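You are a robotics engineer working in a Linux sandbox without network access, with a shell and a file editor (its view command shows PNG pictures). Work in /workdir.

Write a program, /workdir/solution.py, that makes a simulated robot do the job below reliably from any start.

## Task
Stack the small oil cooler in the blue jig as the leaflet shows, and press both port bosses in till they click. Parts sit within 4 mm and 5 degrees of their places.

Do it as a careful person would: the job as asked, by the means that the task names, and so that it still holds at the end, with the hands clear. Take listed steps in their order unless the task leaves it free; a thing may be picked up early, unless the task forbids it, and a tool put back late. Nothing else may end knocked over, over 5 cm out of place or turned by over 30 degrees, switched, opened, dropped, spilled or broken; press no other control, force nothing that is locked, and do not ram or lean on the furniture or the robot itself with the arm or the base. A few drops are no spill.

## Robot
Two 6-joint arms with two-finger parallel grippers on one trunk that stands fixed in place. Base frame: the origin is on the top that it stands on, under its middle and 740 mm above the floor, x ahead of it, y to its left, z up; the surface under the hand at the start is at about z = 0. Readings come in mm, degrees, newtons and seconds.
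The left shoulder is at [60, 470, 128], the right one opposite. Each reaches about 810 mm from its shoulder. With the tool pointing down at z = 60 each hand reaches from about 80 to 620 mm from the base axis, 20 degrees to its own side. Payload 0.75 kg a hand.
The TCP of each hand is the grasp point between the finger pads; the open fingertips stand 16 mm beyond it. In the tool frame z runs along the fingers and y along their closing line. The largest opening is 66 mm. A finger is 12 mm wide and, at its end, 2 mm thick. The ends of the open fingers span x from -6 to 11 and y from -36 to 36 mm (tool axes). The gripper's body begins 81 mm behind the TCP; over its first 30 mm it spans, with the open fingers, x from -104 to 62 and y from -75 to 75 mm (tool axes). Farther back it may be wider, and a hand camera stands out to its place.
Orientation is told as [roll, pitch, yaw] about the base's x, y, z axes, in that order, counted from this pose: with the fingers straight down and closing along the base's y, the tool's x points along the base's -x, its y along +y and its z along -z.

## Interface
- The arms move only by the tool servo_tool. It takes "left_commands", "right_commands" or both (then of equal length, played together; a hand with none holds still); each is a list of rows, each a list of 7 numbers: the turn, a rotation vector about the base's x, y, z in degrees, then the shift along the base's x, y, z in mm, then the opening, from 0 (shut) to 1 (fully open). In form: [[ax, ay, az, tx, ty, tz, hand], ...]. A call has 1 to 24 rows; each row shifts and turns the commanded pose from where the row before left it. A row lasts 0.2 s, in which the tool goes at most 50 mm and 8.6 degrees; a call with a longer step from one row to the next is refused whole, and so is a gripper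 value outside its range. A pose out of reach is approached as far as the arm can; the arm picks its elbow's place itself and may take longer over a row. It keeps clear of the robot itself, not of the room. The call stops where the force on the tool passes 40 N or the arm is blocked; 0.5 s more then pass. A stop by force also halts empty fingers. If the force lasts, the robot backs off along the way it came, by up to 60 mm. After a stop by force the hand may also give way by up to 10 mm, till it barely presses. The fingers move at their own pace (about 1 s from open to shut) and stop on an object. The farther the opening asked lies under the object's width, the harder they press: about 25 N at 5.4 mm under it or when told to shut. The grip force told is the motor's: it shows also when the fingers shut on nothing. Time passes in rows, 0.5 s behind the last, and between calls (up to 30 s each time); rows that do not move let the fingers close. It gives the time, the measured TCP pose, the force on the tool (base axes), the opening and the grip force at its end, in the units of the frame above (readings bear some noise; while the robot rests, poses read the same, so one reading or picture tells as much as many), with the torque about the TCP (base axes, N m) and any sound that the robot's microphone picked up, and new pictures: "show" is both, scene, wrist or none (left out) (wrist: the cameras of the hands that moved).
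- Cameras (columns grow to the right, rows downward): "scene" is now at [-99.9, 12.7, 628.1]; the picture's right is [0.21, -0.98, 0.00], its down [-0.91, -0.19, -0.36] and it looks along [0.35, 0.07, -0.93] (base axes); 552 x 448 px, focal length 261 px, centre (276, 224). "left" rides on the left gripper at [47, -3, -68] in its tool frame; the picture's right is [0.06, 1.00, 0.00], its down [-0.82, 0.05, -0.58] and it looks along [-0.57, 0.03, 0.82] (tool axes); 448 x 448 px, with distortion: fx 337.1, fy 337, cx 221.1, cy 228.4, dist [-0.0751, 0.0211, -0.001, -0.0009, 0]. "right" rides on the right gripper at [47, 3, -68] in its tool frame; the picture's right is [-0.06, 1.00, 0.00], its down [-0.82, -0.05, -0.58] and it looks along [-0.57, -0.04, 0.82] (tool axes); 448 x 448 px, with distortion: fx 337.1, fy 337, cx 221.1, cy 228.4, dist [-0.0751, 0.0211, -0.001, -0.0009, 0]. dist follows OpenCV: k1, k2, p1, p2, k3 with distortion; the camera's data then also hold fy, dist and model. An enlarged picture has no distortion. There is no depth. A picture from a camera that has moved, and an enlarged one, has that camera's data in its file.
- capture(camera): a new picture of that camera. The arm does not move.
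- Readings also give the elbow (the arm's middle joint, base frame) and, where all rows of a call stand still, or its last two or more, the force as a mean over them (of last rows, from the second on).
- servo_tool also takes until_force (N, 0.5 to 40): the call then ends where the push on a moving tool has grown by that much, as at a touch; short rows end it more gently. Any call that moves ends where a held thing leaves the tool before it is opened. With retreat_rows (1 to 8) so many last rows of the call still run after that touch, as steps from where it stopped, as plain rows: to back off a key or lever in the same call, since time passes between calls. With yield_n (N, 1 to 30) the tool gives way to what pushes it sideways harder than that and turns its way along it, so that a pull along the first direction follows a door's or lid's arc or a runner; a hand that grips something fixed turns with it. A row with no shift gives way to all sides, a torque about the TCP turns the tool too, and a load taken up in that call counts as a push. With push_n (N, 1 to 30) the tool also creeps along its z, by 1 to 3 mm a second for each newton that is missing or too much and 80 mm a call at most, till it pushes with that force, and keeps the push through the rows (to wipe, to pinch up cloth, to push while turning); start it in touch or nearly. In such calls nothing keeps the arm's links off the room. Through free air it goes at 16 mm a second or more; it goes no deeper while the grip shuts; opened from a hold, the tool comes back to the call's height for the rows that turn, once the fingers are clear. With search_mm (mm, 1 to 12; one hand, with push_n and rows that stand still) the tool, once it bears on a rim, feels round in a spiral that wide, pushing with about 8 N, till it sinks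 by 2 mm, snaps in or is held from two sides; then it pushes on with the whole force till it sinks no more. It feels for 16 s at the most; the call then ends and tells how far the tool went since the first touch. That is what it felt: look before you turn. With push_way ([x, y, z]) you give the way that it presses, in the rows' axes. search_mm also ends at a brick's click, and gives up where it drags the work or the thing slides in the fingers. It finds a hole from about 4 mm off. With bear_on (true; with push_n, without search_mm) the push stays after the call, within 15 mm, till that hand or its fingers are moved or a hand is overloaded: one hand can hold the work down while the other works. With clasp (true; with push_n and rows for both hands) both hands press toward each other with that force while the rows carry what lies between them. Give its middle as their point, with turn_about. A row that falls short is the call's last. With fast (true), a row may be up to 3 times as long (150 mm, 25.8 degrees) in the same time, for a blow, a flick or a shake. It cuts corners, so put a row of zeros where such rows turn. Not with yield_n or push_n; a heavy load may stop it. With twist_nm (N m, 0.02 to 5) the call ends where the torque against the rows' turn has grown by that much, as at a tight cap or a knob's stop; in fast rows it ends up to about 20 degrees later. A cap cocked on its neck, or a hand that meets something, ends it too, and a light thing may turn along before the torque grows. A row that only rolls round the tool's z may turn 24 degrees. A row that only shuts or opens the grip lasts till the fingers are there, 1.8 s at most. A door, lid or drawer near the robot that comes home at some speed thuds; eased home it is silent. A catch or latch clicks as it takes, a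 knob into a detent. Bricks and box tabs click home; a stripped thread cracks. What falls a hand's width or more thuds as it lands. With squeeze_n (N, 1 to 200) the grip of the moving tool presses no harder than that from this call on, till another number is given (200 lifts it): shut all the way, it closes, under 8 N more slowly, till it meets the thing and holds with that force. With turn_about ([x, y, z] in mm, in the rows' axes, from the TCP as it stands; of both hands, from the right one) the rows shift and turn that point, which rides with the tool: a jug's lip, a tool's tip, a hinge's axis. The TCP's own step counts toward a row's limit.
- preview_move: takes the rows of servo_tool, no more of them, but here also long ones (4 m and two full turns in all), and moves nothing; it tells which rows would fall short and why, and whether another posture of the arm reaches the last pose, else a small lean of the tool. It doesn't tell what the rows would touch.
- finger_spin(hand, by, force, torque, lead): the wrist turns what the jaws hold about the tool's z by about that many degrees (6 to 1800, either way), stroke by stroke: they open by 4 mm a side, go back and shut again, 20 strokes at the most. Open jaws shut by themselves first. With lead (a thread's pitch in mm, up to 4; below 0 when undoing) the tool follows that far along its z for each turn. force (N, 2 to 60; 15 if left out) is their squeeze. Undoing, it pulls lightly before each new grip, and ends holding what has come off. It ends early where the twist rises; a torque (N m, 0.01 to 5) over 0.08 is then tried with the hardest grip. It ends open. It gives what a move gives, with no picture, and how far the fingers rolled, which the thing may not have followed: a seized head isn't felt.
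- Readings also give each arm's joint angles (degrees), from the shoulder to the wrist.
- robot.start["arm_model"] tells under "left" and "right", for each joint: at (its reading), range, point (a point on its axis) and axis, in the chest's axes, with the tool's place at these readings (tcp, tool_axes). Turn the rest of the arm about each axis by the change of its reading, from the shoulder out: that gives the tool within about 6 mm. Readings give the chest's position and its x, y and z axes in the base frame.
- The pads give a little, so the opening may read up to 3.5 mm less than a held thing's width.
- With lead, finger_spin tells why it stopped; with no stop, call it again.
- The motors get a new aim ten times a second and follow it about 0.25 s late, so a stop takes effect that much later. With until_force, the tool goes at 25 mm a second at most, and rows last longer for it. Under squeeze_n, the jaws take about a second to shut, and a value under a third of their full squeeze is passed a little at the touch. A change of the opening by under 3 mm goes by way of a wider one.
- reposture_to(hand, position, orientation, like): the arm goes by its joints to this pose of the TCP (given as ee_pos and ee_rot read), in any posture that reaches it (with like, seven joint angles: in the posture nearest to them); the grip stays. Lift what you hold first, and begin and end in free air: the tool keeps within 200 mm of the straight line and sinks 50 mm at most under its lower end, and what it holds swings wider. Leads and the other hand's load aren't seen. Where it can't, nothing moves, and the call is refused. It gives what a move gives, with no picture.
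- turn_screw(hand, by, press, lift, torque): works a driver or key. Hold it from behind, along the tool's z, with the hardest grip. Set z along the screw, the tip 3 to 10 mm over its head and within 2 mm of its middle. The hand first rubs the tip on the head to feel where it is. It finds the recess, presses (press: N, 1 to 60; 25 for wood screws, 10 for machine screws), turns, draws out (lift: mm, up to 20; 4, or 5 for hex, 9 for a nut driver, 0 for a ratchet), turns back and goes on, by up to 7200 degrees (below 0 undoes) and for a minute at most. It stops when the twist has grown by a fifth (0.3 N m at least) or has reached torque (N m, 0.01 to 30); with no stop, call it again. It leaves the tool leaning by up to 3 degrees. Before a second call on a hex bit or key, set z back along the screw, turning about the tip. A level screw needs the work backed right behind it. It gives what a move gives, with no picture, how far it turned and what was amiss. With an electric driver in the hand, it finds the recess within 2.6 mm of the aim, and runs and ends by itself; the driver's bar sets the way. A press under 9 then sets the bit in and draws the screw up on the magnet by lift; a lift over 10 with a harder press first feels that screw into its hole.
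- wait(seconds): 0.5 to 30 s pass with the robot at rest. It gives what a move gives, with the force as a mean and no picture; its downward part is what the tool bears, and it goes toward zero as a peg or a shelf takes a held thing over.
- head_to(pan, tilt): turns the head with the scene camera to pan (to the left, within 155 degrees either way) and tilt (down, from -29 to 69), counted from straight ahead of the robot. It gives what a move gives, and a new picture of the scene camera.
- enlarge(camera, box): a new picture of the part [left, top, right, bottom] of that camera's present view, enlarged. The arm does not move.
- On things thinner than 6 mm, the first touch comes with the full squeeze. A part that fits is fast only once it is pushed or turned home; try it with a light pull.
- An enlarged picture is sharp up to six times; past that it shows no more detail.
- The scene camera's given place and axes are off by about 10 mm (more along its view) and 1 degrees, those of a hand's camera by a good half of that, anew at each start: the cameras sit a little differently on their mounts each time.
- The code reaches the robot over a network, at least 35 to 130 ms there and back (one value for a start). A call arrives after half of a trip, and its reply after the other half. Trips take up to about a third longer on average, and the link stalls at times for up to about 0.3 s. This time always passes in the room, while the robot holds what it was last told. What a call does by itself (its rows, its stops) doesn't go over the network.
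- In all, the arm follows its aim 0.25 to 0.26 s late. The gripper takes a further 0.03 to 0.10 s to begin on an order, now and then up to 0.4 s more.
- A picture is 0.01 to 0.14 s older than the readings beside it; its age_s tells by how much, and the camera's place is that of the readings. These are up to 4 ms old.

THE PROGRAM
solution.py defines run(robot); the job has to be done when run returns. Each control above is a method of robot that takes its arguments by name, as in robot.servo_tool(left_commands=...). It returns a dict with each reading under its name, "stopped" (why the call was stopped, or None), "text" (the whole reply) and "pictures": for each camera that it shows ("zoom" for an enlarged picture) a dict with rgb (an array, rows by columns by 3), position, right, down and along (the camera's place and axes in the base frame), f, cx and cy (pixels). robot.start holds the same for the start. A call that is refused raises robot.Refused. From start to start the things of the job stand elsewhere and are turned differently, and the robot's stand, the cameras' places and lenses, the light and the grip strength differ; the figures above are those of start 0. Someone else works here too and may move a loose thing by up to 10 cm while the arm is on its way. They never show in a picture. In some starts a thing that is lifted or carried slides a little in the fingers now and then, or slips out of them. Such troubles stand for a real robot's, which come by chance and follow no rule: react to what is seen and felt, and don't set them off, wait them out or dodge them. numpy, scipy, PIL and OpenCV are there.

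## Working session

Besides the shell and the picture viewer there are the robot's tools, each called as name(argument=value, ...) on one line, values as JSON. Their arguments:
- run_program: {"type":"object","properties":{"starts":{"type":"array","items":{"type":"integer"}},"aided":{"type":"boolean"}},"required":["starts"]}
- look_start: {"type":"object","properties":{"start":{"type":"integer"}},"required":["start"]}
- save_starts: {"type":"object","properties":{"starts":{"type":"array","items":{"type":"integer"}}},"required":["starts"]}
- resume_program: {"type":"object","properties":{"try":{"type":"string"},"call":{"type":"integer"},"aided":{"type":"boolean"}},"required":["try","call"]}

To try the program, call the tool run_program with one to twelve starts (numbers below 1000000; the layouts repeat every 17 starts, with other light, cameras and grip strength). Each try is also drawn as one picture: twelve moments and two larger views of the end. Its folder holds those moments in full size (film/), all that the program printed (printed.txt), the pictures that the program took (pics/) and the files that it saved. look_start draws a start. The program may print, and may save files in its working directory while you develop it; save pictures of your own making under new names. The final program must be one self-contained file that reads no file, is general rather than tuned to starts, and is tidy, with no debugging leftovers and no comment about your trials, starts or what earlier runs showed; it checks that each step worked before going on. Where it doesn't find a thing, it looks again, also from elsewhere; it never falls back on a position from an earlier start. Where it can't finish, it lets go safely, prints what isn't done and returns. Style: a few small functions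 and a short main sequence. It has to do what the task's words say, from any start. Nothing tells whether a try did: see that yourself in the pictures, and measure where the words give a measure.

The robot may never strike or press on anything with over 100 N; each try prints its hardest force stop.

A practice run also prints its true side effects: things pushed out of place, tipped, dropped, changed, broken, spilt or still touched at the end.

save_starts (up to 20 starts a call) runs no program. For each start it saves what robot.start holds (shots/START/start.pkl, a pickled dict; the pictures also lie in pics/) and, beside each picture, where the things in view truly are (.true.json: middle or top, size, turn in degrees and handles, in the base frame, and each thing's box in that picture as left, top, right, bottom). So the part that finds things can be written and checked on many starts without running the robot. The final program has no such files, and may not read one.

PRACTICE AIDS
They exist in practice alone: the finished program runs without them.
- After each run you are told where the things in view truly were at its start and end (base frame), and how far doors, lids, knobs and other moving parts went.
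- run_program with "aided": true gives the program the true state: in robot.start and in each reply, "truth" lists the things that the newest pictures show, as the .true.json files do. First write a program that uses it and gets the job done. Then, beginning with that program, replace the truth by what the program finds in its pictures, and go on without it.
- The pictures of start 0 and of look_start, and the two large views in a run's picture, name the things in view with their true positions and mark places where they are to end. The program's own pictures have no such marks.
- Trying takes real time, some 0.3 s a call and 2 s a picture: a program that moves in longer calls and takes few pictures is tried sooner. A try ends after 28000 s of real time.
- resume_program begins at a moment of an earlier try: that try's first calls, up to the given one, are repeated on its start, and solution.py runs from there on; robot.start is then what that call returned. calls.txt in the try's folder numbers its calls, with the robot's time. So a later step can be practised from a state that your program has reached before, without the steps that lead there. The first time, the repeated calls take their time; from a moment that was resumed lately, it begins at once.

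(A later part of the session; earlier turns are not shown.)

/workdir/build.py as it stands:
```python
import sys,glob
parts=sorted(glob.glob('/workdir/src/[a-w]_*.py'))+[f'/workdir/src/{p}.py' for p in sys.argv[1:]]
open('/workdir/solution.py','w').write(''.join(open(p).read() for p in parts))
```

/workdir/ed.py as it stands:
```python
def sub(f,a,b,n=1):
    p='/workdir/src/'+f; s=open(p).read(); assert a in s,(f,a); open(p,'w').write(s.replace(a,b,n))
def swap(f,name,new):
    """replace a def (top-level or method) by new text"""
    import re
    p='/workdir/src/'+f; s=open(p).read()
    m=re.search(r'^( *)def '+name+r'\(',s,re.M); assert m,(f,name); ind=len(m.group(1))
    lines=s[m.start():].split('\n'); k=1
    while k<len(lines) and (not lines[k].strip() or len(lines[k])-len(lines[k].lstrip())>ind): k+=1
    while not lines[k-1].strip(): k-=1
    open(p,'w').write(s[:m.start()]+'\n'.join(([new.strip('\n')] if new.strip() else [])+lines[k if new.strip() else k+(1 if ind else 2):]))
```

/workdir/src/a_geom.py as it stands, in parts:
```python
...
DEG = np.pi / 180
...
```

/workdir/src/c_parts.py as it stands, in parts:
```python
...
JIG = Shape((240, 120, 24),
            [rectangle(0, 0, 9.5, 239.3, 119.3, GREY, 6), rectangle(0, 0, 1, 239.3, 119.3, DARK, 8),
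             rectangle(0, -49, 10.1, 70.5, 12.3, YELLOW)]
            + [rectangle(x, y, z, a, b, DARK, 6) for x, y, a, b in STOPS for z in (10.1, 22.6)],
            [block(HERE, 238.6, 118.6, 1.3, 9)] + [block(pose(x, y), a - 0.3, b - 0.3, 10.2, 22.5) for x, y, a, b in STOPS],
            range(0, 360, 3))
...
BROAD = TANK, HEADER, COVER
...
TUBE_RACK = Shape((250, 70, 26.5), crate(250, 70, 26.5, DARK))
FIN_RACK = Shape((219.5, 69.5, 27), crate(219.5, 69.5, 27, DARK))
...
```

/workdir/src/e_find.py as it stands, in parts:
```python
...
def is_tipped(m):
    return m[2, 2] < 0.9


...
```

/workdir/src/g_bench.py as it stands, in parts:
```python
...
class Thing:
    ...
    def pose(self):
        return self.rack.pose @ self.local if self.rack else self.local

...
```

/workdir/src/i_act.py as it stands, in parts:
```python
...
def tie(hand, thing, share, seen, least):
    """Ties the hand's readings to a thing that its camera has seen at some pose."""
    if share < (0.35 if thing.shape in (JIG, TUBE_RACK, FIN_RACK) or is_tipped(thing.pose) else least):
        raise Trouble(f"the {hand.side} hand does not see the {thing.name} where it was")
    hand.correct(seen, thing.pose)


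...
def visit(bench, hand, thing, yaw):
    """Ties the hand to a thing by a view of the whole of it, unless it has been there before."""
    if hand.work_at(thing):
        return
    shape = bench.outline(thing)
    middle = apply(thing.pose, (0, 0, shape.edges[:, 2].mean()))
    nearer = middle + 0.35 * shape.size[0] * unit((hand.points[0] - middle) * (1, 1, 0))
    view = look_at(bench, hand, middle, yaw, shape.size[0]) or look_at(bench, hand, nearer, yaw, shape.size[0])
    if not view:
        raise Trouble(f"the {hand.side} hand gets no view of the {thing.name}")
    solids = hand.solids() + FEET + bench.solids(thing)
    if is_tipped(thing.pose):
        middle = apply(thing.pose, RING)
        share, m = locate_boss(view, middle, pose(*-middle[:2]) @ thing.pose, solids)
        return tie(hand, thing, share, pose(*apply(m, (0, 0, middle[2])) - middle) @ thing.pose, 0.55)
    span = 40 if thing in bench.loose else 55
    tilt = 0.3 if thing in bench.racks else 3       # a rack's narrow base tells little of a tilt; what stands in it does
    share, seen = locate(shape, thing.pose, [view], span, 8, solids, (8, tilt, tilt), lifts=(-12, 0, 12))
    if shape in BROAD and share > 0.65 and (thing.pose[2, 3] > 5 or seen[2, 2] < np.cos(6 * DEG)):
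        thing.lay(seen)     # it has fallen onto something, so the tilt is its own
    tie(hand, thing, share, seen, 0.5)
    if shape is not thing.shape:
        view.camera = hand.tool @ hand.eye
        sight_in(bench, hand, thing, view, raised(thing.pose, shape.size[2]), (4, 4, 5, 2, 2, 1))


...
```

View /workdir/tmp/a.png

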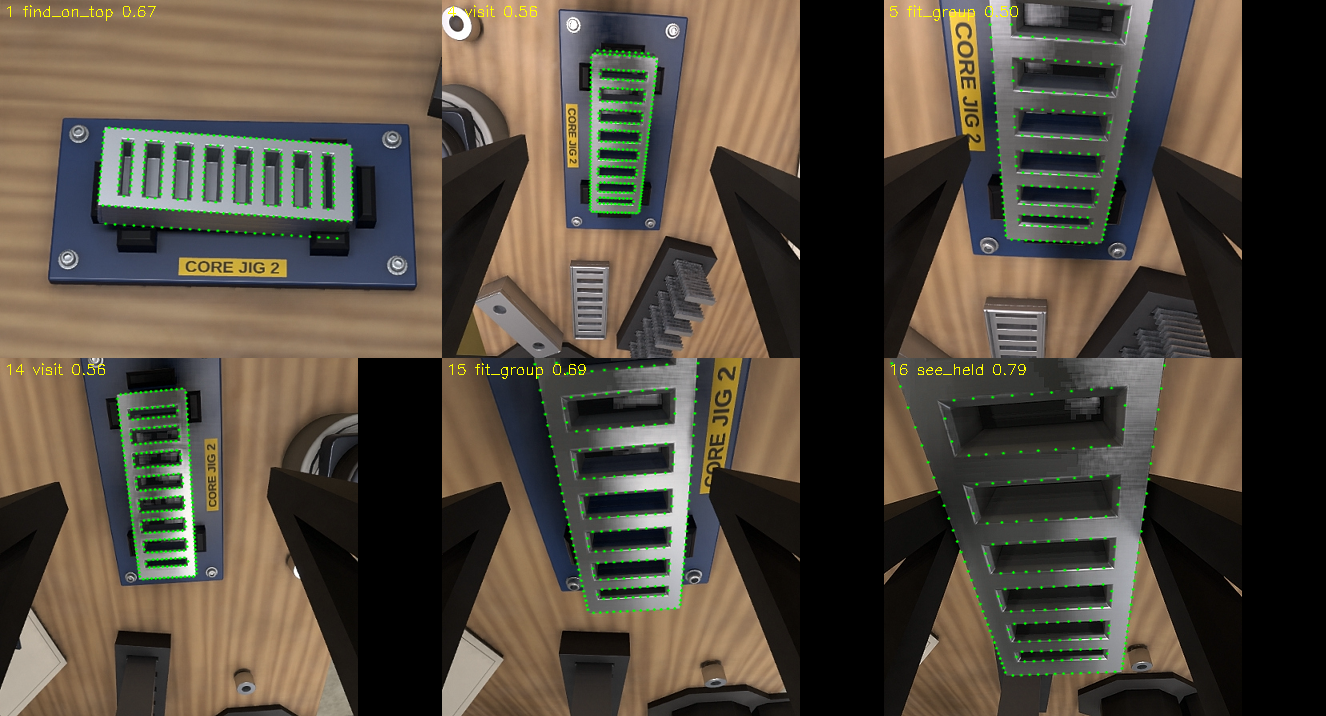

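```bash
cd /workdir; cat > tmp/e.py <<'EOF'
from ed import *
sub('i_act.py', "    if shape in BROAD and share > 0.65 and (thing.pose[2, 3] > 5 or seen[2, 2] < np.cos(6 * DEG)):",
 "    if shape in BROAD and (share > 0.5 and thing.pose[2, 3] > 5 or share > 0.65 and seen[2, 2] < np.cos(6 * DEG)):")
EOF
PYTHONPATH=. python3 tmp/e.py; python3 build.py x_r131 x_dbg; cat src/x_r131.py
```

```text
def run(robot):
    bench, hands = restore('049_start131', 0)
    for hand in hands:
        hand.note(robot.start)
        hand.aim = hand.forward(hand.joints)[0]
    hands[0].parked = False
    bench.tank.lay(None)
    recover(bench, hands)
    for i, step in enumerate(steps(bench)):
        if i < 2:
            checkpoint(bench, hands, i)
            persist(bench, hands, fit_in, step)
    free_hands(bench, hands)
    note('ALL DONE')
```

resume_program(try="049_start131", call=51)

```text
start 131: the program ran to its end; ended at 283 s after 151 calls; force stops 0; side effects: none; picture: runs/052_start131/film.png
truly, at the start (base frame, mm): lower tank middle [272.0, -16.0, 15.0], turned 89.0 degrees; flat tube middle [243.0, 397.0, 64.0], turned -99.0 degrees; flat tube middle [239.0, 367.0, 64.0], turned -99.0 degrees; flat tube middle [234.0, 338.0, 64.0], turned -99.0 degrees; flat tube middle [230.0, 308.0, 64.0], turned -99.0 degrees; flat tube middle [225.0, 279.0, 64.0], turned -99.0 degrees; flat tube middle [220.0, 249.0, 64.0], turned -99.0 degrees; side plate middle [248.0, 425.0, 64.0], turned -99.0 degrees; side plate middle [216.0, 217.0, 64.0], turned -99.0 degrees; fin strip middle [270.0, -162.0, 46.0], turned -105.0 degrees; fin strip middle [262.0, -191.0, 46.0], turned -105.0 degrees; fin strip middle [254.0, -220.0, 46.0], turned -105.0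 degrees; fin strip middle [247.0, -249.0, 46.0], turned -105.0 degrees; fin strip middle [239.0, -278.0, 46.0], turned -105.0 degrees; fin strip middle [231.0, -307.0, 46.0], turned -105.0 degrees; fin strip middle [223.0, -336.0, 46.0], turned -105.0 degrees
truly, at the end (base frame, mm): lower tank middle [170.0, 1.0, 25.0], turned 90.0 degrees; flat tube middle [243.0, 397.0, 64.0], turned -99.0 degrees; flat tube middle [239.0, 367.0, 64.0], turned -99.0 degrees; flat tube middle [234.0, 338.0, 64.0], turned -99.0 degrees; flat tube middle [230.0, 308.0, 64.0], turned -99.0 degrees; flat tube middle [225.0, 279.0, 64.0], turned -99.0 degrees; flat tube middle [170.0, -47.0, 76.0], turned -90.0 degrees; side plate middle [248.0, 425.0, 64.0], turned -99.0 degrees; side plate middle [216.0, 217.0, 64.0], turned -99.0 degrees; fin strip middle [270.0, -162.0, 46.0], turned -105.0 degrees; fin strip middle [262.0, -191.0, 46.0], turned -105.0 degrees; fin strip middle [254.0, -220.0, 46.0], turned -105.0 degrees; fin strip middle [247.0, -249.0, 46.0], turned -105.0 degrees; fin strip middle [239.0, -278.0, 46.0], turned -105.0 degrees; fin strip middle [231.0, -307.0, 46.0], turned -105.0 degrees; fin strip middle [223.0, -336.0, 46.0], turned -105.0 degrees
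```

```bash
cd /workdir; grep -v scan runs/052_start131/log.txt | cut -c1-200 | head -60
```

```text
10   fit001 find_on_top 0.67 [ 0.9  0.7  2.1 -0.2 -1.8  0.6] 
10 on top jig 0.666688290750636 [165.7   4.3  24.    0.    0.   89.5]
12   fit002 find_on_top 0.25 [ 0.   0.4  2.5 -0.7 -0.8  0.2] 
12 on top tube rack 0.2539294454927648 [157.5 238.2 122.    0.    0.   82.8]
14   fit003 find_on_top 0.36 [ 0.2 -2.1 -3.9 -1.  -0.3  0.1] 
14 on top fin rack 0.358420572373525 [ 196.2 -200.2   86.     0.     0.    74.2]
15 stances [86. 76. 46. 54.]
16 stances [88. 64. 50. 57.]
16 recovered [array([165.7,   4.3,  89.5]), array([ 138.2, -260.3,   90. ]), array([  35.4, -290.9,  119.6]), array([ 78.6, 293.5,  -0.3]), array([ 21.2, 103.9,  -0. ])]
16 checkpoint 0
18 == lower tank left 0.0 [ 0.  0. 17.] 0 0 42.0
23   fit004 visit 0.56 [-2.5  3.  -8.3  0.2  5.4  0.3] 
27   fit005 fit_group 0.49 [ 0.8 -0.8  2.1  0.   0.2 -0.4] [0.2 0.4 0.9 0.9 0.7 0.5]
27 !! trouble the left hand does not see the lower tank where it was
37   fit006 find_on_top 0.67 [ 0.8  0.5  1.8 -0.4 -1.7  0.6] 
37 on top jig 0.6676043437461769 [165.7   4.3  24.    0.    0.   89.5]
39   fit007 find_on_top 0.25 [-0.1  0.3  2.4 -0.6 -0.6  0.1] 
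39 on top tube rack 0.25416311521047164 [157.5 238.3 122.    0.    0.   82.7]
41   fit008 find_on_top 0.36 [ 0.2 -2.1 -3.9 -1.1 -0.3  0.1] 
41 on top fin rack 0.35692434826410424 [ 196.2 -200.2   86.     0.     0.    74.3]
42 stances [86. 76. 46. 53.]
43 stances [88. 64. 51. 58.]
43 recovered [array([165.7,   4.3,  89.5]), array([ 138.2, -260.3,   89.9]), array([  35.4, -290.9,  119.6]), array([ 78.6, 293.5,  -0.3]), array([ 21.2, 103.9,  -0. ])]
45 == lower tank left -10.0 [ 0.  0. 17.] 0 0 42.0
50   fit009 visit 0.56 [-2.2  3.1 -8.   0.2  5.4  0.3] 
54   fit010 fit_group 0.52 [ 0.6 -1.   1.8 -0.   0.1 -0.2] [0.2 0.4 0.7 0.9 0.7 0.5]
54 !! trouble the left hand does not see the lower tank where it was
64   fit011 find_on_top 0.67 [ 0.9  0.6  1.9 -0.1 -1.7  0.6] 
64 on top jig 0.6659253579239631 [165.7   4.3  24.    0.    0.   89.5]
66   fit012 find_on_top 0.26 [-0.1  0.2  2.1 -0.7 -0.7  0.2] 
66 on top tube rack 0.2551366884126479 [157.5 238.2 122.    0.    0.   82.8]
68   fit013 find_on_top 0.36 [ 0.1 -1.9 -3.6 -0.9 -0.2  0.1] 
68 on top fin rack 0.3566849984573224 [ 196.2 -200.2   86.     0.     0.    74.2]
69 stances [86. 76. 46. 53.]
70 stances [88. 64. 50. 58.]
70 recovered [array([165.7,   4.3,  89.5]), array([ 138.2, -260.3,   89.9]), array([  35.5, -290.9,  119.6]), array([ 78.6, 293.5,  -0.3]), array([ 21.2, 103.9,  -0. ])]
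72 == lower tank right 0.0 [ 0.  0. 17.] 0 180 42.0
77   fit014 visit 0.56 [ 5.3 -1.3 -7.1  0.8 -6.3  0.8] 
81   fit015 fit_group 0.67 [-2.6  1.9  2.1 -0.1  0.  -0.6] [0.4 0.4 1.  0.9 0.7 0.5]
85 gripped t 191.5 gap 53.7 F [-0.3, 2.7, -0.1] fix [ 16.8 -13.    2. ] [ 7.7 -1.1 -2. ] 
86 lifted t 194.1 gap 53.7 F [-0.9, -1.8, -5.0] fix [ 16.8 -13.    2. ] [ 7.7 -1.1 -2. ] 
87   fit016 see_held 0.77 [-0.7 -0.1  0.2 -0.3 -0.1  0. ] [0.3 0.2 0.4 0.7 0.4 0.3]
89 over t 196.8 gap 53.7 F [-0.3, -4.1, -3.3] err [-4.4  1.9 -6.8  0.4  0.8 -0.1] fix [ 14.3 -15.5   4.1] [ 7.5 -1.1 -1.3] 
90   fit017 see_held 0.7 [-0.3 -0.1  0.3 -0.1  0.3  0.1] [0.3 0.2 0.4 0.5 0.3 0.3]
90   fit018 see_held 0.7 [-0.3 -0.1  0.4 -0.1  0.3  0.2] [0.3 0.2 0.4 0.7 0.4 0.3]
90   fit019 see_held 0.7 [-0.3 -0.1  0.4 -0.2  0.3  0.2] [0.3 0.2 0.4 0.7 0.4 0.3]
94   fit020 see_held 0.75 [ 0.1  0.1 -0.3 -0.  -0.2 -0.1] [0.3 0.2 0.3 0.5 0.4 0.3]
94   fit021 fit_group 0.95 [ 0.3  2.6  0.7  0.2 -0.1  0.1] [3.4 1.5 2.5 1.1 1.  0.8]
95   fit022 measure 0.68 [ 0.7 -0.4  0.6  0.   0.2 -0. ] [0.4 0.5 1.3 0.9 0.7 0.4]
95 first t 201.4 gap 53.7 F [1.0, -1.1, -2.6] err [ 1.5 -2.6  1.3 -0.2  0.  -0.1] fix [ 16.6 -13.8   4. ] [ 7.3 -0.8 -1.1] 
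98   fit023 see_held 0.68 [ 0.  0. -0. -0. -0. -0.] [0.3 0.2 0.4 0.5 0.4 0.3]
98   fit024 fit_group 0.94 [ 0.2 -0.1  0.1  0.  -0.1 -0.1] [1.1 0.4 0.5 0.4 0.3 0.3]
99   fit025 measure 0.62 [ 0.1 -0.2  0.1  0.   0.   0. ] [0.4 0.4 0.7 0.6 0.5 0.3]
99 hover t 205.2 gap 53.7 F [-0.3, 0.3, -3.0] err [-0.2  0.6  0.3  0.3  0.1  0.2] fix [ 16.7 -13.4   4. ] [ 7.3 -0.7 -1.2] 
100 lowered 2 t 207.9 gap 53.7 F [0.6, 0.7, -0.9] err [ 0.2 -0.5  1.8  0.  -0.  -0.1] fix [ 16.7 -13.4   4. ] [ 7.3 -0.7 -1.2] 
101 lowered -2 t 209.4 gap 53.7 F [0.2, 3.0, 4.9] err [ 0.3 -0.5  0.3 -0.  -0.3  0. ] fix [ 16.7 -13.4   4. ] [ 7.3 -0.7 -1.2] 
106   fit026 shows 0.66 [ 0.5 -0.3 -0.  -0.  -0.   0. ] [0.4 0.5 0.5 0.5 0.9 0.5]
106 lower tank placed 1 [ 0.5 -0.3 -0.  -0.  -0.   0. ]
106 checkpoint 1
108 == tube 1 left 10.0 [ 0.  0. 76.] 0 180 57.99999999999999
```

```bash
cd /workdir; grep -n "def is_tipped" -A4 src/*.py; cat > tmp/e.py <<'EOF'
from ed import *
sub('i_act.py', """    if share < (0.35 if thing.shape in (JIG, TUBE_RACK, FIN_RACK) or is_tipped(thing.pose) else least):
""", """    fallen = is_tipped(thing.pose) or thing.pose[2, 3] > 5 and not thing.rack
    if share < (0.35 if fallen or thing.shape in (JIG, TUBE_RACK, FIN_RACK) else least):
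""")
EOF
PYTHONPATH=. python3 tmp/e.py; python3 build.py x_dbg; cp -r src src_old13
```

```text
src/e_find.py:43:def is_tipped(m):
src/e_find.py-44-    return m[2, 2] < 0.9
src/e_find.py-45-
src/e_find.py-46-
src/e_find.py-47-def thinned(edges, flat):
```

run_program(starts=[142,143,144,145,146,147,148,149,150,151,152,153])

```text
start 142: the program ran to its end; ended at 179 s after 128 calls; force stops 0; side effects: none; picture: runs/053_start142/film.png
truly, at the start (base frame, mm): lower tank middle [85.0, 286.0, 15.0], turned -84.0 degrees; flat tube middle [249.0, 332.0, 64.0], turned -103.0 degrees; flat tube middle [243.0, 303.0, 64.0], turned -103.0 degrees; flat tube middle [236.0, 274.0, 64.0], turned -103.0 degrees; flat tube middle [229.0, 244.0, 64.0], turned -103.0 degrees; flat tube middle [223.0, 215.0, 64.0], turned -103.0 degrees; flat tube middle [216.0, 186.0, 64.0], turned -103.0 degrees; side plate middle [255.0, 359.0, 64.0], turned -103.0 degrees; side plate middle [209.0, 155.0, 64.0], turned -103.0 degrees; fin strip middle [227.0, -201.0, 46.0], turned -98.0 degrees; fin strip middle [223.0, -230.0, 46.0], turned -98.0 degrees; fin strip middle [219.0, -260.0, 46.0], turned -98.0 degrees; fin strip middle [215.0, -290.0, 46.0], turned -98.0 degrees; fin strip middle [211.0, -320.0, 46.0], turned -98.0 degrees; fin strip middle [207.0, -349.0, 46.0], turned -98.0 degrees; fin strip middle [203.0, -379.0, 46.0], turned -98.0 degrees
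truly, at the end (base frame, mm): lower tank middle [120.0, -49.0, 25.0], turned -90.0 degrees; flat tube middle [249.0, 332.0, 64.0], turned -103.0 degrees; flat tube middle [242.0, 303.0, 64.0], turned -103.0 degrees; flat tube middle [236.0, 274.0, 64.0], turned -103.0 degrees; flat tube middle [229.0, 245.0, 64.0], turned -103.0 degrees; flat tube middle [222.0, 216.0, 64.0], turned -103.0 degrees; flat tube middle [220.0, 94.0, 4.0], turned -103.0 degrees; side plate middle [255.0, 359.0, 64.0], turned -103.0 degrees; side plate middle [209.0, 155.0, 64.0], turned -103.0 degrees; fin strip middle [227.0, -201.0, 46.0], turned -98.0 degrees; fin strip middle [223.0, -230.0, 46.0], turned -98.0 degrees; fin strip middle [219.0, -260.0, 46.0], turned -98.0 degrees; fin strip middle [215.0, -290.0, 46.0], turned -98.0 degrees; fin strip middle [211.0, -320.0, 46.0], turned -98.0 degrees; fin strip middle [207.0, -349.0, 46.0], turned -98.0 degrees; fin strip middle [203.0, -379.0, 46.0], turned -98.0 degrees
Not finished: the tube 1 has fallen. Not in place: header plate, upper tank, boss 1, boss 2, tube 1, tube 2, tube 3, tube 4, tube 5, tube 6, side plate 1, side plate 2, fin strip 1, fin strip 2, fin strip 3, fin strip 4, fin strip 5, fin strip 6, fin strip 7.

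start 143: the program ran to its end; ended at 1061 s after 745 calls; force stops 0; side effects: none; picture: runs/053_start143/film.png
truly, at the start (base frame, mm): lower tank middle [16.0, 249.0, 15.0], turned -105.0 degrees; flat tube middle [241.0, 416.0, 64.0], turned -85.0 degrees; flat tube middle [244.0, 386.0, 64.0], turned -85.0 degrees; flat tube middle [247.0, 356.0, 64.0], turned -85.0 degrees; flat tube middle [250.0, 326.0, 64.0], turned -85.0 degrees; flat tube middle [252.0, 296.0, 64.0], turned -85.0 degrees; flat tube middle [255.0, 266.0, 64.0], turned -85.0 degrees; side plate middle [239.0, 442.0, 64.0], turned -85.0 degrees; side plate middle [258.0, 235.0, 64.0], turned -85.0 degrees; fin strip middle [299.0, -74.0, 46.0], turned -98.0 degrees; fin strip middle [294.0, -103.0, 46.0], turned -98.0 degrees; fin strip middle [290.0, -133.0, 46.0], turned -98.0 degrees; fin strip middle [286.0, -163.0, 46.0], turned -98.0 degrees; fin strip middle [282.0, -192.0, 46.0], turned -98.0 degrees; fin strip middle [277.0, -222.0, 46.0], turned -98.0 degrees; fin strip middle [273.0, -252.0, 46.0], turned -98.0 degrees
truly, at the end (base frame, mm): lower tank middle [170.0, 50.0, 25.0], turned -90.0 degrees; flat tube middle [169.0, 40.0, 76.0], turned -90.0 degrees; flat tube middle [169.0, 21.0, 76.0], turned -90.0 degrees; flat tube middle [169.0, 2.0, 76.0], turned -90.0 degrees; side plate middle [169.0, -15.0, 76.0], turned -90.0 degrees; fin strip middle [169.0, 107.0, 80.0], turned -90.0 degrees; fin strip middle [169.0, 69.0, 80.0], turned -90.0 degrees; fin strip middle [169.0, 50.0, 80.0], turned -90.0 degrees; fin strip middle [168.0, 31.0, 80.0], turned -90.0 degrees; fin strip middle [168.0, 11.0, 80.0], turned -90.0 degrees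; fin strip middle [168.0, -8.0, 80.0], turned -90.0 degrees; fin strip middle [169.0, 88.0, 80.0], turned 90.0 degrees; header plate middle [169.0, 50.0, 127.0], turned 90.0 degrees; upper tank middle [169.0, 50.0, 144.0], turned -90.0 degrees; port boss middle [169.0, 2.0, 166.0], turned -127.0 degrees; port boss middle [170.0, 98.0, 166.0], turned -111.0 degrees
The cooler is stacked, and both bosses have clicked in.

start 144: the program ran to its end; ended at 1072 s after 769 calls; force stops 0; side effects: none; picture: runs/053_start144/film.png
truly, at the start (base frame, mm): lower tank middle [82.0, 213.0, 15.0], turned -21.0 degrees; flat tube middle [304.0, 291.0, 64.0], turned -92.0 degrees; flat tube middle [303.0, 261.0, 64.0], turned -92.0 degrees; flat tube middle [302.0, 231.0, 64.0], turned -92.0 degrees; flat tube middle [301.0, 202.0, 64.0], turned -92.0 degrees; flat tube middle [299.0, 172.0, 64.0], turned -92.0 degrees; flat tube middle [298.0, 142.0, 64.0], turned -92.0 degrees; side plate middle [305.0, 319.0, 64.0], turned -92.0 degrees; side plate middle [297.0, 110.0, 64.0], turned -92.0 degrees; fin strip middle [317.0, -162.0, 46.0], turned -93.0 degrees; fin strip middle [316.0, -192.0, 46.0], turned -93.0 degrees; fin strip middle [314.0, -222.0, 46.0], turned -93.0 degrees; fin strip middle [313.0, -252.0, 46.0], turned -93.0 degrees; fin strip middle [311.0, -282.0, 46.0], turned -93.0 degrees; fin strip middle [310.0, -312.0, 46.0], turned -93.0 degrees; fin strip middle [308.0, -342.0, 46.0], turned -93.0 degrees
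truly, at the end (base frame, mm): lower tank middle [170.0, 0.0, 25.0], turned -90.0 degrees; flat tube middle [170.0, 28.0, 76.0], turned -90.0 degrees; flat tube middle [170.0, 9.0, 76.0], turned -90.0 degrees; flat tube middle [170.0, -10.0, 76.0], turned -90.0 degrees; flat tube middle [170.0, -29.0, 76.0], turned -90.0 degrees; flat tube middle [170.0, -48.0, 76.0], turned -90.0 degrees; side plate middle [170.0, -65.0, 76.0], turned -90.0 degrees; fin strip middle [170.0, 57.0, 80.0], turned -90.0 degrees; fin strip middle [170.0, 38.0, 80.0], turned -90.0 degrees; fin strip middle [169.0, 18.0, 80.0], turned -90.0 degrees; fin strip middle [170.0, -1.0, 80.0], turned -90.0 degrees; fin strip middle [170.0, -20.0, 80.0], turned -90.0 degrees; fin strip middle [170.0, -38.0, 80.0], turned -90.0 degrees; fin strip middle [169.0, -57.0, 80.0], turned -90.0 degrees; header plate middle [170.0, -1.0, 127.0], turned 90.0 degrees; upper tank middle [170.0, -1.0, 144.0], turned 90.0 degrees
The cooler is stacked, and both bosses have clicked in.

start 145: the program ran to its end; ended at 1045 s after 745 calls; force stops 0; side effects: none; picture: runs/053_start145/film.png
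truly, at the start (base frame, mm): lower tank middle [146.0, 303.0, 15.0], turned -122.0 degrees; flat tube middle [276.0, 361.0, 64.0], turned -77.0 degrees; flat tube middle [283.0, 332.0, 64.0], turned -77.0 degrees; flat tube middle [290.0, 302.0, 64.0], turned -77.0 degrees; flat tube middle [297.0, 273.0, 64.0], turned -77.0 degrees; flat tube middle [303.0, 244.0, 64.0], turned -77.0 degrees; flat tube middle [310.0, 215.0, 64.0], turned -77.0 degrees; side plate middle [270.0, 388.0, 64.0], turned -77.0 degrees; side plate middle [317.0, 183.0, 64.0], turned -77.0 degrees; fin strip middle [303.0, -207.0, 46.0], turned -108.0 degrees; fin strip middle [294.0, -236.0, 46.0], turned -108.0 degrees; fin strip middle [284.0, -265.0, 46.0], turned -108.0 degrees; fin strip middle [275.0, -293.0, 46.0], turned -108.0 degrees; fin strip middle [266.0, -322.0, 46.0], turned -108.0 degrees; fin strip middle [257.0, -350.0, 46.0], turned -108.0 degrees; fin strip middle [247.0, -379.0, 46.0], turned -108.0 degrees
truly, at the end (base frame, mm): lower tank middle [170.0, -1.0, 25.0], turned -90.0 degrees; flat tube middle [170.0, 28.0, 76.0], turned -90.0 degrees; flat tube middle [170.0, 9.0, 76.0], turned -90.0 degrees; flat tube middle [170.0, -10.0, 76.0], turned -90.0 degrees; flat tube middle [170.0, -29.0, 76.0], turned -90.0 degrees; flat tube middle [170.0, -48.0, 76.0], turned -90.0 degrees; side plate middle [170.0, -65.0, 76.0], turned -90.0 degrees; fin strip middle [171.0, 56.0, 80.0], turned 90.0 degrees; fin strip middle [169.0, 38.0, 80.0], turned -90.0 degrees; fin strip middle [170.0, 18.0, 80.0], turned -90.0 degrees; fin strip middle [170.0, -1.0, 80.0], turned -90.0 degrees; fin strip middle [170.0, -20.0, 80.0], turned -90.0 degrees; fin strip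 middle [170.0, -39.0, 80.0], turned -90.0 degrees; fin strip middle [170.0, -58.0, 80.0], turned -90.0 degrees; header plate middle [170.0, 0.0, 127.0], turned -90.0 degrees; upper tank middle [170.0, -1.0, 144.0], turned 90.0 degrees
The cooler is stacked, and both bosses have clicked in.

start 146: the program ran to its end; ended at 1238 s after 875 calls; force stops 0; side effects: none; picture: runs/053_start146/film.png
truly, at the start (base frame, mm): lower tank middle [21.0, 197.0, 15.0], turned -155.0 degrees; flat tube middle [216.0, 393.0, 64.0], turned -100.0 degrees; flat tube middle [211.0, 364.0, 64.0], turned -100.0 degrees; flat tube middle [206.0, 334.0, 64.0], turned -100.0 degrees; flat tube middle [200.0, 305.0, 64.0], turned -100.0 degrees; flat tube middle [195.0, 275.0, 64.0], turned -100.0 degrees; flat tube middle [190.0, 246.0, 64.0], turned -100.0 degrees; side plate middle [221.0, 421.0, 64.0], turned -100.0 degrees; side plate middle [184.0, 214.0, 64.0], turned -100.0 degrees; fin strip middle [192.0, -178.0, 46.0], turned -96.0 degrees; fin strip middle [189.0, -208.0, 46.0], turned -96.0 degrees; fin strip middle [185.0, -238.0, 46.0], turned -96.0 degrees; fin strip middle [182.0, -268.0, 46.0], turned -96.0 degrees; fin strip middle [179.0, -297.0, 46.0], turned -96.0 degrees; fin strip middle [176.0, -327.0, 46.0], turned -96.0 degrees; fin strip middle [172.0, -357.0, 46.0], turned -96.0 degrees
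truly, at the end (base frame, mm): lower tank middle [120.0, 0.0, 25.0], turned -90.0 degrees; flat tube middle [119.0, 47.0, 76.0], turned -90.0 degrees; flat tube middle [119.0, 28.0, 76.0], turned 90.0 degrees; flat tube middle [120.0, 9.0, 76.0], turned -90.0 degrees; flat tube middle [120.0, -10.0, 76.0], turned -90.0 degrees; flat tube middle [120.0, -29.0, 76.0], turned -90.0 degrees; flat tube middle [120.0, -48.0, 76.0], turned -90.0 degrees; side plate middle [120.0, -65.0, 76.0], turned -90.0 degrees; fin strip middle [120.0, 37.0, 80.0], turned -90.0 degrees; fin strip middle [119.0, 18.0, 80.0], turned -90.0 degrees; fin strip middle [119.0, 0.0, 80.0], turned -90.0 degrees; fin strip middle [121.0, -19.0, 80.0], turned -90.0 degrees; fin strip middle [121.0, -38.0, 80.0], turned 90.0 degrees; fin strip middle [121.0, -57.0, 80.0], turned 90.0 degrees; header plate middle [120.0, 0.0, 127.0], turned 91.0 degrees; upper tank middle [120.0, 0.0, 144.0], turned -89.0 degrees
The cooler is stacked, and both bosses have clicked in.

start 147: the program ran to its end; ended at 1011 s after 723 calls; force stops 0; side effects: none; picture: runs/053_start147/film.png
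truly, at the start (base frame, mm): lower tank middle [58.0, 283.0, 15.0], turned -164.0 degrees; flat tube middle [209.0, 366.0, 64.0], turned -89.0 degrees; flat tube middle [209.0, 336.0, 64.0], turned -89.0 degrees; flat tube middle [209.0, 306.0, 64.0], turned -89.0 degrees; flat tube middle [210.0, 276.0, 64.0], turned -89.0 degrees; flat tube middle [210.0, 246.0, 64.0], turned -89.0 degrees; flat tube middle [210.0, 216.0, 64.0], turned -89.0 degrees; side plate middle [208.0, 394.0, 64.0], turned -89.0 degrees; side plate middle [211.0, 184.0, 64.0], turned -89.0 degrees; fin strip middle [232.0, -198.0, 46.0], turned -101.0 degrees; fin strip middle [226.0, -228.0, 46.0], turned -101.0 degrees; fin strip middle [220.0, -257.0, 46.0], turned -101.0 degrees; fin strip middle [214.0, -286.0, 46.0], turned -101.0 degrees; fin strip middle [208.0, -316.0, 46.0], turned -101.0 degrees; fin strip middle [203.0, -345.0, 46.0], turned -101.0 degrees; fin strip middle [197.0, -375.0, 46.0], turned -101.0 degrees
truly, at the end (base frame, mm): lower tank middle [120.0, 0.0, 25.0], turned -90.0 degrees; flat tube middle [120.0, 47.0, 76.0], turned -90.0 degrees; flat tube middle [120.0, 28.0, 76.0], turned -90.0 degrees; flat tube middle [120.0, 9.0, 76.0], turned -90.0 degrees; flat tube middle [120.0, -10.0, 76.0], turned -90.0 degrees; flat tube middle [120.0, -29.0, 76.0], turned -90.0 degrees; flat tube middle [120.0, -48.0, 76.0], turned -90.0 degrees; side plate middle [120.0, -65.0, 76.0], turned -90.0 degrees; fin strip middle [121.0, 57.0, 80.0], turned -90.0 degrees; fin strip middle [120.0, 38.0, 80.0], turned -90.0 degrees; fin strip middle [121.0, 18.0, 80.0], turned -90.0 degrees; fin strip middle [120.0, -1.0, 80.0], turned -90.0 degrees; fin strip middle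 [119.0, -20.0, 80.0], turned -90.0 degrees; fin strip middle [120.0, -39.0, 80.0], turned -90.0 degrees; fin strip middle [134.0, -57.0, 80.0], turned 90.0 degrees; header plate middle [120.0, 0.0, 127.0], turned 90.0 degrees
The cooler is stacked, and both bosses have clicked in.

start 148: the program ran to its end; ended at 1035 s after 727 calls; force stops 0; side effects: none; picture: runs/053_start148/film.png
truly, at the start (base frame, mm): lower tank middle [272.0, -16.0, 15.0], turned 89.0 degrees; flat tube middle [243.0, 397.0, 64.0], turned -99.0 degrees; flat tube middle [239.0, 367.0, 64.0], turned -99.0 degrees; flat tube middle [234.0, 338.0, 64.0], turned -99.0 degrees; flat tube middle [230.0, 308.0, 64.0], turned -99.0 degrees; flat tube middle [225.0, 279.0, 64.0], turned -99.0 degrees; flat tube middle [220.0, 249.0, 64.0], turned -99.0 degrees; side plate middle [248.0, 425.0, 64.0], turned -99.0 degrees; side plate middle [216.0, 217.0, 64.0], turned -99.0 degrees; fin strip middle [270.0, -162.0, 46.0], turned -105.0 degrees; fin strip middle [262.0, -191.0, 46.0], turned -105.0 degrees; fin strip middle [254.0, -220.0, 46.0], turned -105.0 degrees; fin strip middle [247.0, -249.0, 46.0], turned -105.0 degrees; fin strip middle [239.0, -278.0, 46.0], turned -105.0 degrees; fin strip middle [231.0, -307.0, 46.0], turned -105.0 degrees; fin strip middle [223.0, -336.0, 46.0], turned -105.0 degrees
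truly, at the end (base frame, mm): lower tank middle [170.0, 0.0, 25.0], turned 90.0 degrees; flat tube middle [170.0, 47.0, 76.0], turned -90.0 degrees; flat tube middle [170.0, 28.0, 76.0], turned -90.0 degrees; flat tube middle [170.0, 9.0, 76.0], turned -90.0 degrees; flat tube middle [170.0, -10.0, 76.0], turned -90.0 degrees; flat tube middle [170.0, -29.0, 76.0], turned -90.0 degrees; flat tube middle [170.0, -48.0, 76.0], turned -90.0 degrees; side plate middle [170.0, -65.0, 76.0], turned -90.0 degrees; fin strip middle [168.0, 57.0, 80.0], turned -90.0 degrees; fin strip middle [169.0, 38.0, 80.0], turned -90.0 degrees; fin strip middle [170.0, 19.0, 80.0], turned -90.0 degrees; fin strip middle [171.0, 0.0, 80.0], turned -90.0 degrees; fin strip middle [171.0, -19.0, 80.0], turned -90.0 degrees; fin strip middle [170.0, -38.0, 80.0], turned -90.0 degrees; fin strip middle [170.0, -57.0, 80.0], turned -90.0 degrees; header plate middle [170.0, 0.0, 127.0], turned -90.0 degrees
The cooler is stacked, and both bosses have clicked in.

start 149: the program ran to its end; ended at 1057 s after 818 calls; force stops 0; side effects: none; picture: runs/053_start149/film.png
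truly, at the start (base frame, mm): lower tank middle [47.0, 171.0, 15.0], turned -78.0 degrees; flat tube middle [174.0, 221.0, 64.0], turned -60.0 degrees; flat tube middle [189.0, 195.0, 64.0], turned -60.0 degrees; flat tube middle [204.0, 169.0, 64.0], turned -60.0 degrees; flat tube middle [219.0, 143.0, 64.0], turned -60.0 degrees; flat tube middle [234.0, 117.0, 64.0], turned -60.0 degrees; flat tube middle [249.0, 91.0, 64.0], turned -60.0 degrees; side plate middle [160.0, 245.0, 64.0], turned -60.0 degrees; side plate middle [265.0, 63.0, 64.0], turned -60.0 degrees; fin strip middle [225.0, -254.0, 46.0], turned -85.0 degrees; fin strip middle [227.0, -284.0, 46.0], turned -85.0 degrees; fin strip middle [230.0, -313.0, 46.0], turned -85.0 degrees; fin strip middle [232.0, -343.0, 46.0], turned -85.0 degrees; fin strip middle [235.0, -373.0, 46.0], turned -85.0 degrees; fin strip middle [237.0, -403.0, 46.0], turned -85.0 degrees; fin strip middle [240.0, -433.0, 46.0], turned -85.0 degrees
truly, at the end (base frame, mm): lower tank middle [120.0, -50.0, 25.0], turned -90.0 degrees; flat tube middle [120.0, -78.0, 76.0], turned -90.0 degrees; flat tube middle [120.0, -59.0, 76.0], turned -90.0 degrees; flat tube middle [120.0, -2.0, 76.0], turned -90.0 degrees; flat tube middle [120.0, -21.0, 76.0], turned -90.0 degrees; flat tube middle [120.0, -40.0, 76.0], turned -90.0 degrees; flat tube middle [120.0, -97.0, 76.0], turned -90.0 degrees; side plate middle [120.0, 15.0, 76.0], turned -90.0 degrees; side plate middle [121.0, -114.0, 76.0], turned -90.0 degrees; fin strip middle [119.0, 8.0, 80.0], turned -90.0 degrees; fin strip middle [120.0, -11.0, 80.0], turned -90.0 degrees; fin strip middle [121.0, -30.0, 80.0], turned -90.0 degrees; fin strip middle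 [121.0, -50.0, 80.0], turned -90.0 degrees; fin strip middle [120.0, -68.0, 80.0], turned -90.0 degrees; fin strip middle [120.0, -87.0, 80.0], turned -90.0 degrees; fin strip middle [121.0, -106.0, 80.0], turned -90.0 degrees
The cooler is stacked, and both bosses have clicked in.

start 150: the program ran to its end; ended at 1206 s after 808 calls; force stops 0; side effects: none; picture: runs/053_start150/film.png
truly, at the start (base frame, mm): lower tank middle [119.0, 310.0, 15.0], turned 74.0 degrees; flat tube middle [306.0, 195.0, 64.0], turned -91.0 degrees; flat tube middle [305.0, 165.0, 64.0], turned -91.0 degrees; flat tube middle [304.0, 135.0, 64.0], turned -91.0 degrees; flat tube middle [304.0, 105.0, 64.0], turned -91.0 degrees; flat tube middle [303.0, 75.0, 64.0], turned -91.0 degrees; flat tube middle [302.0, 45.0, 64.0], turned -91.0 degrees; side plate middle [307.0, 223.0, 64.0], turned -91.0 degrees; side plate middle [301.0, 13.0, 64.0], turned -91.0 degrees; fin strip middle [245.0, -290.0, 46.0], turned -90.0 degrees; fin strip middle [245.0, -320.0, 46.0], turned -90.0 degrees; fin strip middle [245.0, -350.0, 46.0], turned -90.0 degrees; fin strip middle [245.0, -380.0, 46.0], turned -90.0 degrees; fin strip middle [245.0, -410.0, 46.0], turned -90.0 degrees; fin strip middle [245.0, -440.0, 46.0], turned -90.0 degrees; fin strip middle [245.0, -470.0, 46.0], turned -90.0 degrees
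truly, at the end (base frame, mm): lower tank middle [170.0, -100.0, 25.0], turned -90.0 degrees; flat tube middle [170.0, -109.0, 76.0], turned -90.0 degrees; flat tube middle [170.0, -90.0, 76.0], turned -90.0 degrees; flat tube middle [170.0, -52.0, 76.0], turned -90.0 degrees; flat tube middle [170.0, -71.0, 76.0], turned -90.0 degrees; flat tube middle [170.0, -128.0, 76.0], turned -90.0 degrees; flat tube middle [170.0, -147.0, 76.0], turned -90.0 degrees; side plate middle [170.0, -35.0, 76.0], turned -90.0 degrees; side plate middle [170.0, -164.0, 76.0], turned -90.0 degrees; fin strip middle [172.0, -43.0, 80.0], turned -90.0 degrees; fin strip middle [170.0, -62.0, 80.0], turned -90.0 degrees; fin strip middle [170.0, -81.0, 80.0], turned -90.0 degrees; fin strip middle [171.0, -100.0, 80.0], turned -90.0 degrees; fin strip middle [170.0, -119.0, 80.0], turned -90.0 degrees; fin strip middle [169.0, -138.0, 80.0], turned -90.0 degrees; fin strip middle [170.0, -157.0, 80.0], turned 90.0 degrees
The cooler is stacked, and both bosses have clicked in.

start 151: the program ran to its end; ended at 1052 s after 721 calls; force stops 0; side effects: none; picture: runs/053_start151/film.png
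truly, at the start (base frame, mm): lower tank middle [93.0, 170.0, 15.0], turned -146.0 degrees; flat tube middle [301.0, 382.0, 64.0], turned -86.0 degrees; flat tube middle [303.0, 352.0, 64.0], turned -86.0 degrees; flat tube middle [305.0, 322.0, 64.0], turned -86.0 degrees; flat tube middle [307.0, 292.0, 64.0], turned -86.0 degrees; flat tube middle [309.0, 262.0, 64.0], turned -86.0 degrees; flat tube middle [311.0, 232.0, 64.0], turned -86.0 degrees; side plate middle [299.0, 409.0, 64.0], turned -86.0 degrees; side plate middle [313.0, 200.0, 64.0], turned -86.0 degrees; fin strip middle [267.0, -176.0, 46.0], turned -77.0 degrees; fin strip middle [274.0, -206.0, 46.0], turned -77.0 degrees; fin strip middle [280.0, -235.0, 46.0], turned -77.0 degrees; fin strip middle [287.0, -264.0, 46.0], turned -77.0 degrees; fin strip middle [293.0, -293.0, 46.0], turned -77.0 degrees; fin strip middle [300.0, -323.0, 46.0], turned -77.0 degrees; fin strip middle [306.0, -352.0, 46.0], turned -77.0 degrees
truly, at the end (base frame, mm): lower tank middle [170.0, 0.0, 25.0], turned -90.0 degrees; flat tube middle [170.0, 47.0, 76.0], turned -90.0 degrees; flat tube middle [170.0, 28.0, 76.0], turned -90.0 degrees; flat tube middle [170.0, 9.0, 76.0], turned -90.0 degrees; flat tube middle [170.0, -10.0, 76.0], turned -90.0 degrees; flat tube middle [169.0, -29.0, 76.0], turned -90.0 degrees; flat tube middle [169.0, -48.0, 76.0], turned -90.0 degrees; side plate middle [169.0, -65.0, 76.0], turned -90.0 degrees; fin strip middle [169.0, 57.0, 80.0], turned 90.0 degrees; fin strip middle [169.0, 38.0, 80.0], turned -90.0 degrees; fin strip middle [170.0, 18.0, 80.0], turned -90.0 degrees; fin strip middle [168.0, -1.0, 80.0], turned -90.0 degrees; fin strip middle [168.0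, -20.0, 80.0], turned -90.0 degrees; fin strip middle [170.0, -39.0, 80.0], turned -90.0 degrees; fin strip middle [169.0, -58.0, 80.0], turned -90.0 degrees; header plate middle [170.0, -1.0, 127.0], turned 89.0 degrees
The cooler is stacked, and both bosses have clicked in.

start 152: the program ran to its end; ended at 1095 s after 761 calls; force stops 0; side effects: none; picture: runs/053_start152/film.png
truly, at the start (base frame, mm): lower tank middle [77.0, 314.0, 15.0], turned -45.0 degrees; flat tube middle [237.0, 316.0, 64.0], turned -95.0 degrees; flat tube middle [234.0, 286.0, 64.0], turned -95.0 degrees; flat tube middle [231.0, 256.0, 64.0], turned -95.0 degrees; flat tube middle [229.0, 226.0, 64.0], turned -95.0 degrees; flat tube middle [226.0, 196.0, 64.0], turned -95.0 degrees; flat tube middle [223.0, 166.0, 64.0], turned -95.0 degrees; side plate middle [239.0, 344.0, 64.0], turned -95.0 degrees; side plate middle [220.0, 134.0, 64.0], turned -95.0 degrees; fin strip middle [304.0, -136.0, 46.0], turned -106.0 degrees; fin strip middle [295.0, -165.0, 46.0], turned -106.0 degrees; fin strip middle [287.0, -194.0, 46.0], turned -106.0 degrees; fin strip middle [278.0, -223.0, 46.0], turned -106.0 degrees; fin strip middle [270.0, -251.0, 46.0], turned -106.0 degrees; fin strip middle [261.0, -280.0, 46.0], turned -106.0 degrees; fin strip middle [253.0, -309.0, 46.0], turned -106.0 degrees
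truly, at the end (base frame, mm): lower tank middle [170.0, -51.0, 25.0], turned 90.0 degrees; flat tube middle [170.0, -60.0, 76.0], turned -90.0 degrees; flat tube middle [170.0, -3.0, 76.0], turned -90.0 degrees; flat tube middle [170.0, -22.0, 76.0], turned -90.0 degrees; flat tube middle [170.0, -41.0, 76.0], turned -90.0 degrees; flat tube middle [170.0, -79.0, 76.0], turned 90.0 degrees; flat tube middle [170.0, -98.0, 76.0], turned -90.0 degrees; side plate middle [170.0, 14.0, 76.0], turned -90.0 degrees; side plate middle [169.0, -115.0, 76.0], turned -90.0 degrees; fin strip middle [170.0, 6.0, 80.0], turned -90.0 degrees; fin strip middle [169.0, -12.0, 80.0], turned -90.0 degrees; fin strip middle [169.0, -31.0, 80.0], turned -90.0 degrees; fin strip middle [170.0, -50.0, 80.0], turned -90.0 degrees; fin strip middle [170.0, -69.0, 80.0], turned -90.0 degrees; fin strip middle [169.0, -88.0, 80.0], turned -90.0 degrees; fin strip middle [168.0, -107.0, 80.0], turned -90.0 degrees
The cooler is stacked, and both bosses have clicked in.

start 153: the program ran to its end; ended at 1064 s after 954 calls; force stops 0; side effects: none; picture: runs/053_start153/film.png
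truly, at the start (base frame, mm): lower tank middle [97.0, 307.0, 15.0], turned 78.0 degrees; flat tube middle [250.0, 270.0, 64.0], turned -75.0 degrees; flat tube middle [258.0, 241.0, 64.0], turned -75.0 degrees; flat tube middle [266.0, 212.0, 64.0], turned -75.0 degrees; flat tube middle [274.0, 183.0, 64.0], turned -75.0 degrees; flat tube middle [281.0, 154.0, 64.0], turned -75.0 degrees; flat tube middle [289.0, 125.0, 64.0], turned -75.0 degrees; side plate middle [243.0, 297.0, 64.0], turned -75.0 degrees; side plate middle [297.0, 94.0, 64.0], turned -75.0 degrees; fin strip middle [293.0, -88.0, 46.0], turned -90.0 degrees; fin strip middle [293.0, -118.0, 46.0], turned -90.0 degrees; fin strip middle [293.0, -148.0, 46.0], turned -90.0 degrees; fin strip middle [293.0, -178.0, 46.0], turned -90.0 degrees; fin strip middle [293.0, -208.0, 46.0], turned -90.0 degrees; fin strip middle [293.0, -238.0, 46.0], turned -90.0 degrees; fin strip middle [293.0, -268.0, 46.0], turned -90.0 degrees
truly, at the end (base frame, mm): lower tank middle [170.0, 1.0, 25.0], turned 90.0 degrees; flat tube middle [170.0, 29.0, 76.0], turned -90.0 degrees; flat tube middle [171.0, 10.0, 76.0], turned -90.0 degrees; flat tube middle [170.0, -9.0, 76.0], turned -90.0 degrees; flat tube middle [170.0, -28.0, 76.0], turned -90.0 degrees; flat tube middle [171.0, -47.0, 76.0], turned -90.0 degrees; side plate middle [170.0, -64.0, 76.0], turned -90.0 degrees; fin strip middle [170.0, 39.0, 80.0], turned -90.0 degrees; fin strip middle [170.0, 20.0, 80.0], turned -90.0 degrees; fin strip middle [171.0, 1.0, 80.0], turned -90.0 degrees; fin strip middle [171.0, -18.0, 80.0], turned -90.0 degrees; fin strip middle [171.0, -37.0, 80.0], turned -90.0 degrees; fin strip middle [170.0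, -57.0, 80.0], turned -90.0 degrees; fin strip middle [170.0, 58.0, 80.0], turned -90.0 degrees; header plate middle [170.0, 0.0, 127.0], turned 90.0 degrees; upper tank middle [171.0, 0.0, 144.0], turned -90.0 degrees
The cooler is stacked, and both bosses have clicked in.
```

```bash
cd /workdir; grep -H '!! trouble' runs/053_*/log.txt | cut -c1-150; grep -v scan runs/053_start142/log.txt | cut -c1-200 | tail -40
```

```text
runs/053_start142/log.txt:91 !! trouble the left arm did not get there: stopped in row 12 (left hand): the held thing left the tool; the commanded pos
runs/053_start142/log.txt:101 !! trouble the tube 1 has fallen
runs/053_start142/log.txt:107 !! trouble the tube 1 has fallen
runs/053_start142/log.txt:113 !! trouble the tube 1 has fallen
runs/053_start142/log.txt:119 !! trouble the tube 1 has fallen
runs/053_start142/log.txt:125 !! trouble the tube 1 has fallen
runs/053_start143/log.txt:623 !! trouble the right hand does not see the upper tank where it was
runs/053_start144/log.txt:662 !! trouble the right hand gets no view of the boss 2
runs/053_start144/log.txt:717 !! trouble the left hand does not see the boss 1 where it was
runs/053_start145/log.txt:695 !! trouble the left hand does not see the boss 1 where it was
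runs/053_start146/log.txt:49 !! trouble the left hand does not see the lower tank where it was
runs/053_start146/log.txt:74 !! trouble the left arm did not get there: stopped in row 10 (left hand): the held thing left the tool; the commanded pos
runs/053_start150/log.txt:43 !! trouble the left hand does not see the lower tank where it was
runs/053_start150/log.txt:64 !! trouble the left hand does not see the lower tank where it was
runs/053_start150/log.txt:87 !! trouble the left hand does not see the lower tank where it was
runs/053_start151/log.txt:561 !! trouble the right hand does not see the header plate where it was
runs/053_start152/log.txt:672 !! trouble the right hand gets no view of the boss 1
73   fit017 shows 0.63 [-0.7 -0.1 -0.   0.1 -0.  -0. ] [0.4 0.4 0.5 0.5 0.9 0.5]
73 lower tank placed 1 [-0.7 -0.1 -0.   0.1 -0.  -0. ]
73 checkpoint 1
75 == tube 1 left 10.0 [ 0.  0. 76.] 0 0 58.0
79   fit018 visit 0.84 [ 1.  -5.5 -0.8 -0.2  0.   0.2] 
79   fit019 fit_group 0.68 [ 0.4  0.2  1.4 -0.1 -0.  -0. ] [0.2 0.3 0.7 0.3 0.4 0.2]
83   fit020 fit_group 0.68 [ 0.4 -1.3 -1.  -0.2 -1.5 -0. ] [0.2 0.2 0.5 0.3 0.5 0.4]
87 gripped t 129.9 gap 34.8 F [-0.5, 0.5, 0.9] fix [ 3.6 -2.9  0.5] [1.  2.3 3.5] 
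88 lifted t 132.9 gap 34.4 F [-1.3, 1.8, -2.6] fix [ 3.6 -2.9  0.5] [1.  2.3 3.5] 
89   fit021 see_held 0.73 [ 1.8  0.4 -0.6 -0.5  1.4 -1.8] [0.6 0.2 0.4 0.3 0.5 0.9]
89   fit022 see_held 0.51 [ 2.3  0.1  9.5  0.   0.5 -3.8] [0.8 0.4 0.6 0.5 0.6 1.8]
91 !! heard: thud
91 !! stopped in row 12 (left hand): the held thing left the tool; the commanded pose is now the measured one
91 !! trouble the left arm did not get there: stopped in row 12 (left hand): the held thing left the tool; the commanded pose is now the measured one
99 stances [89. 77. 50. 54.]
100 stances [83. 75. 45. 52.]
100 recovered [array([ 101.4, -257.3,   81.4]), array([ -12.9, -242.1,  116.3]), array([-17.5, 236.5,  -0.9]), array([225.8,  38.2,  -1.5])]
101   fit023 shows 0.09 [ 2.9  4.2  0.  -0.3  0.7  0.1] [1.7 1.3 0.5 0.5 0.9 1. ]
101 !! trouble the tube 1 has fallen
105 stances [89. 77. 51. 54.]
106 stances [83. 76. 46. 51.]
106 recovered [array([ 101.4, -257.3,   81.4]), array([ -12.9, -242.1,  116.3]), array([-17.5, 236.5,  -0.9]), array([225.8,  38.2,  -1.4])]
107   fit024 shows 0.09 [ 2.9  4.1  0.  -0.3  0.8  0.1] [1.7 1.3 0.5 0.5 0.9 1. ]
107 !! trouble the tube 1 has fallen
111 stances [89. 77. 52. 54.]
112 stances [83. 76. 46. 51.]
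112 recovered [array([ 101.4, -257.3,   81.4]), array([ -12.9, -242.1,  116.3]), array([-17.5, 236.5,  -0.9]), array([225.9,  38.2,  -1.3])]
113   fit025 shows 0.09 [ 2.9  4.1  0.  -0.3  0.8  0.1] [1.7 1.3 0.5 0.5 0.9 1. ]
113 !! trouble the tube 1 has fallen
117 stances [89. 77. 51. 54.]
118 stances [83. 75. 45. 51.]
118 recovered [array([ 101.4, -257.3,   81.4]), array([ -12.9, -242.1,  116.3]), array([-17.5, 236.5,  -0.8]), array([225.8,  38.2,  -1.4])]
119   fit026 shows 0.09 [ 2.8  4.2  0.  -0.3  0.7  0.1] [1.7 1.3 0.5 0.5 0.8 1. ]
119 !! trouble the tube 1 has fallen
123 stances [89. 77. 51. 54.]
124 stances [83. 76. 45. 51.]
124 recovered [array([ 101.4, -257.3,   81.3]), array([ -12.9, -242.1,  116.3]), array([-17.5, 236.5,  -0.9]), array([225.9,  38.2,  -1.3])]
125   fit027 shows 0.09 [ 2.8  4.1  0.  -0.3  0.7  0.1] [1.7 1.3 0.5 0.5 0.8 1. ]
125 !! trouble the tube 1 has fallen
128 cpu 62
```

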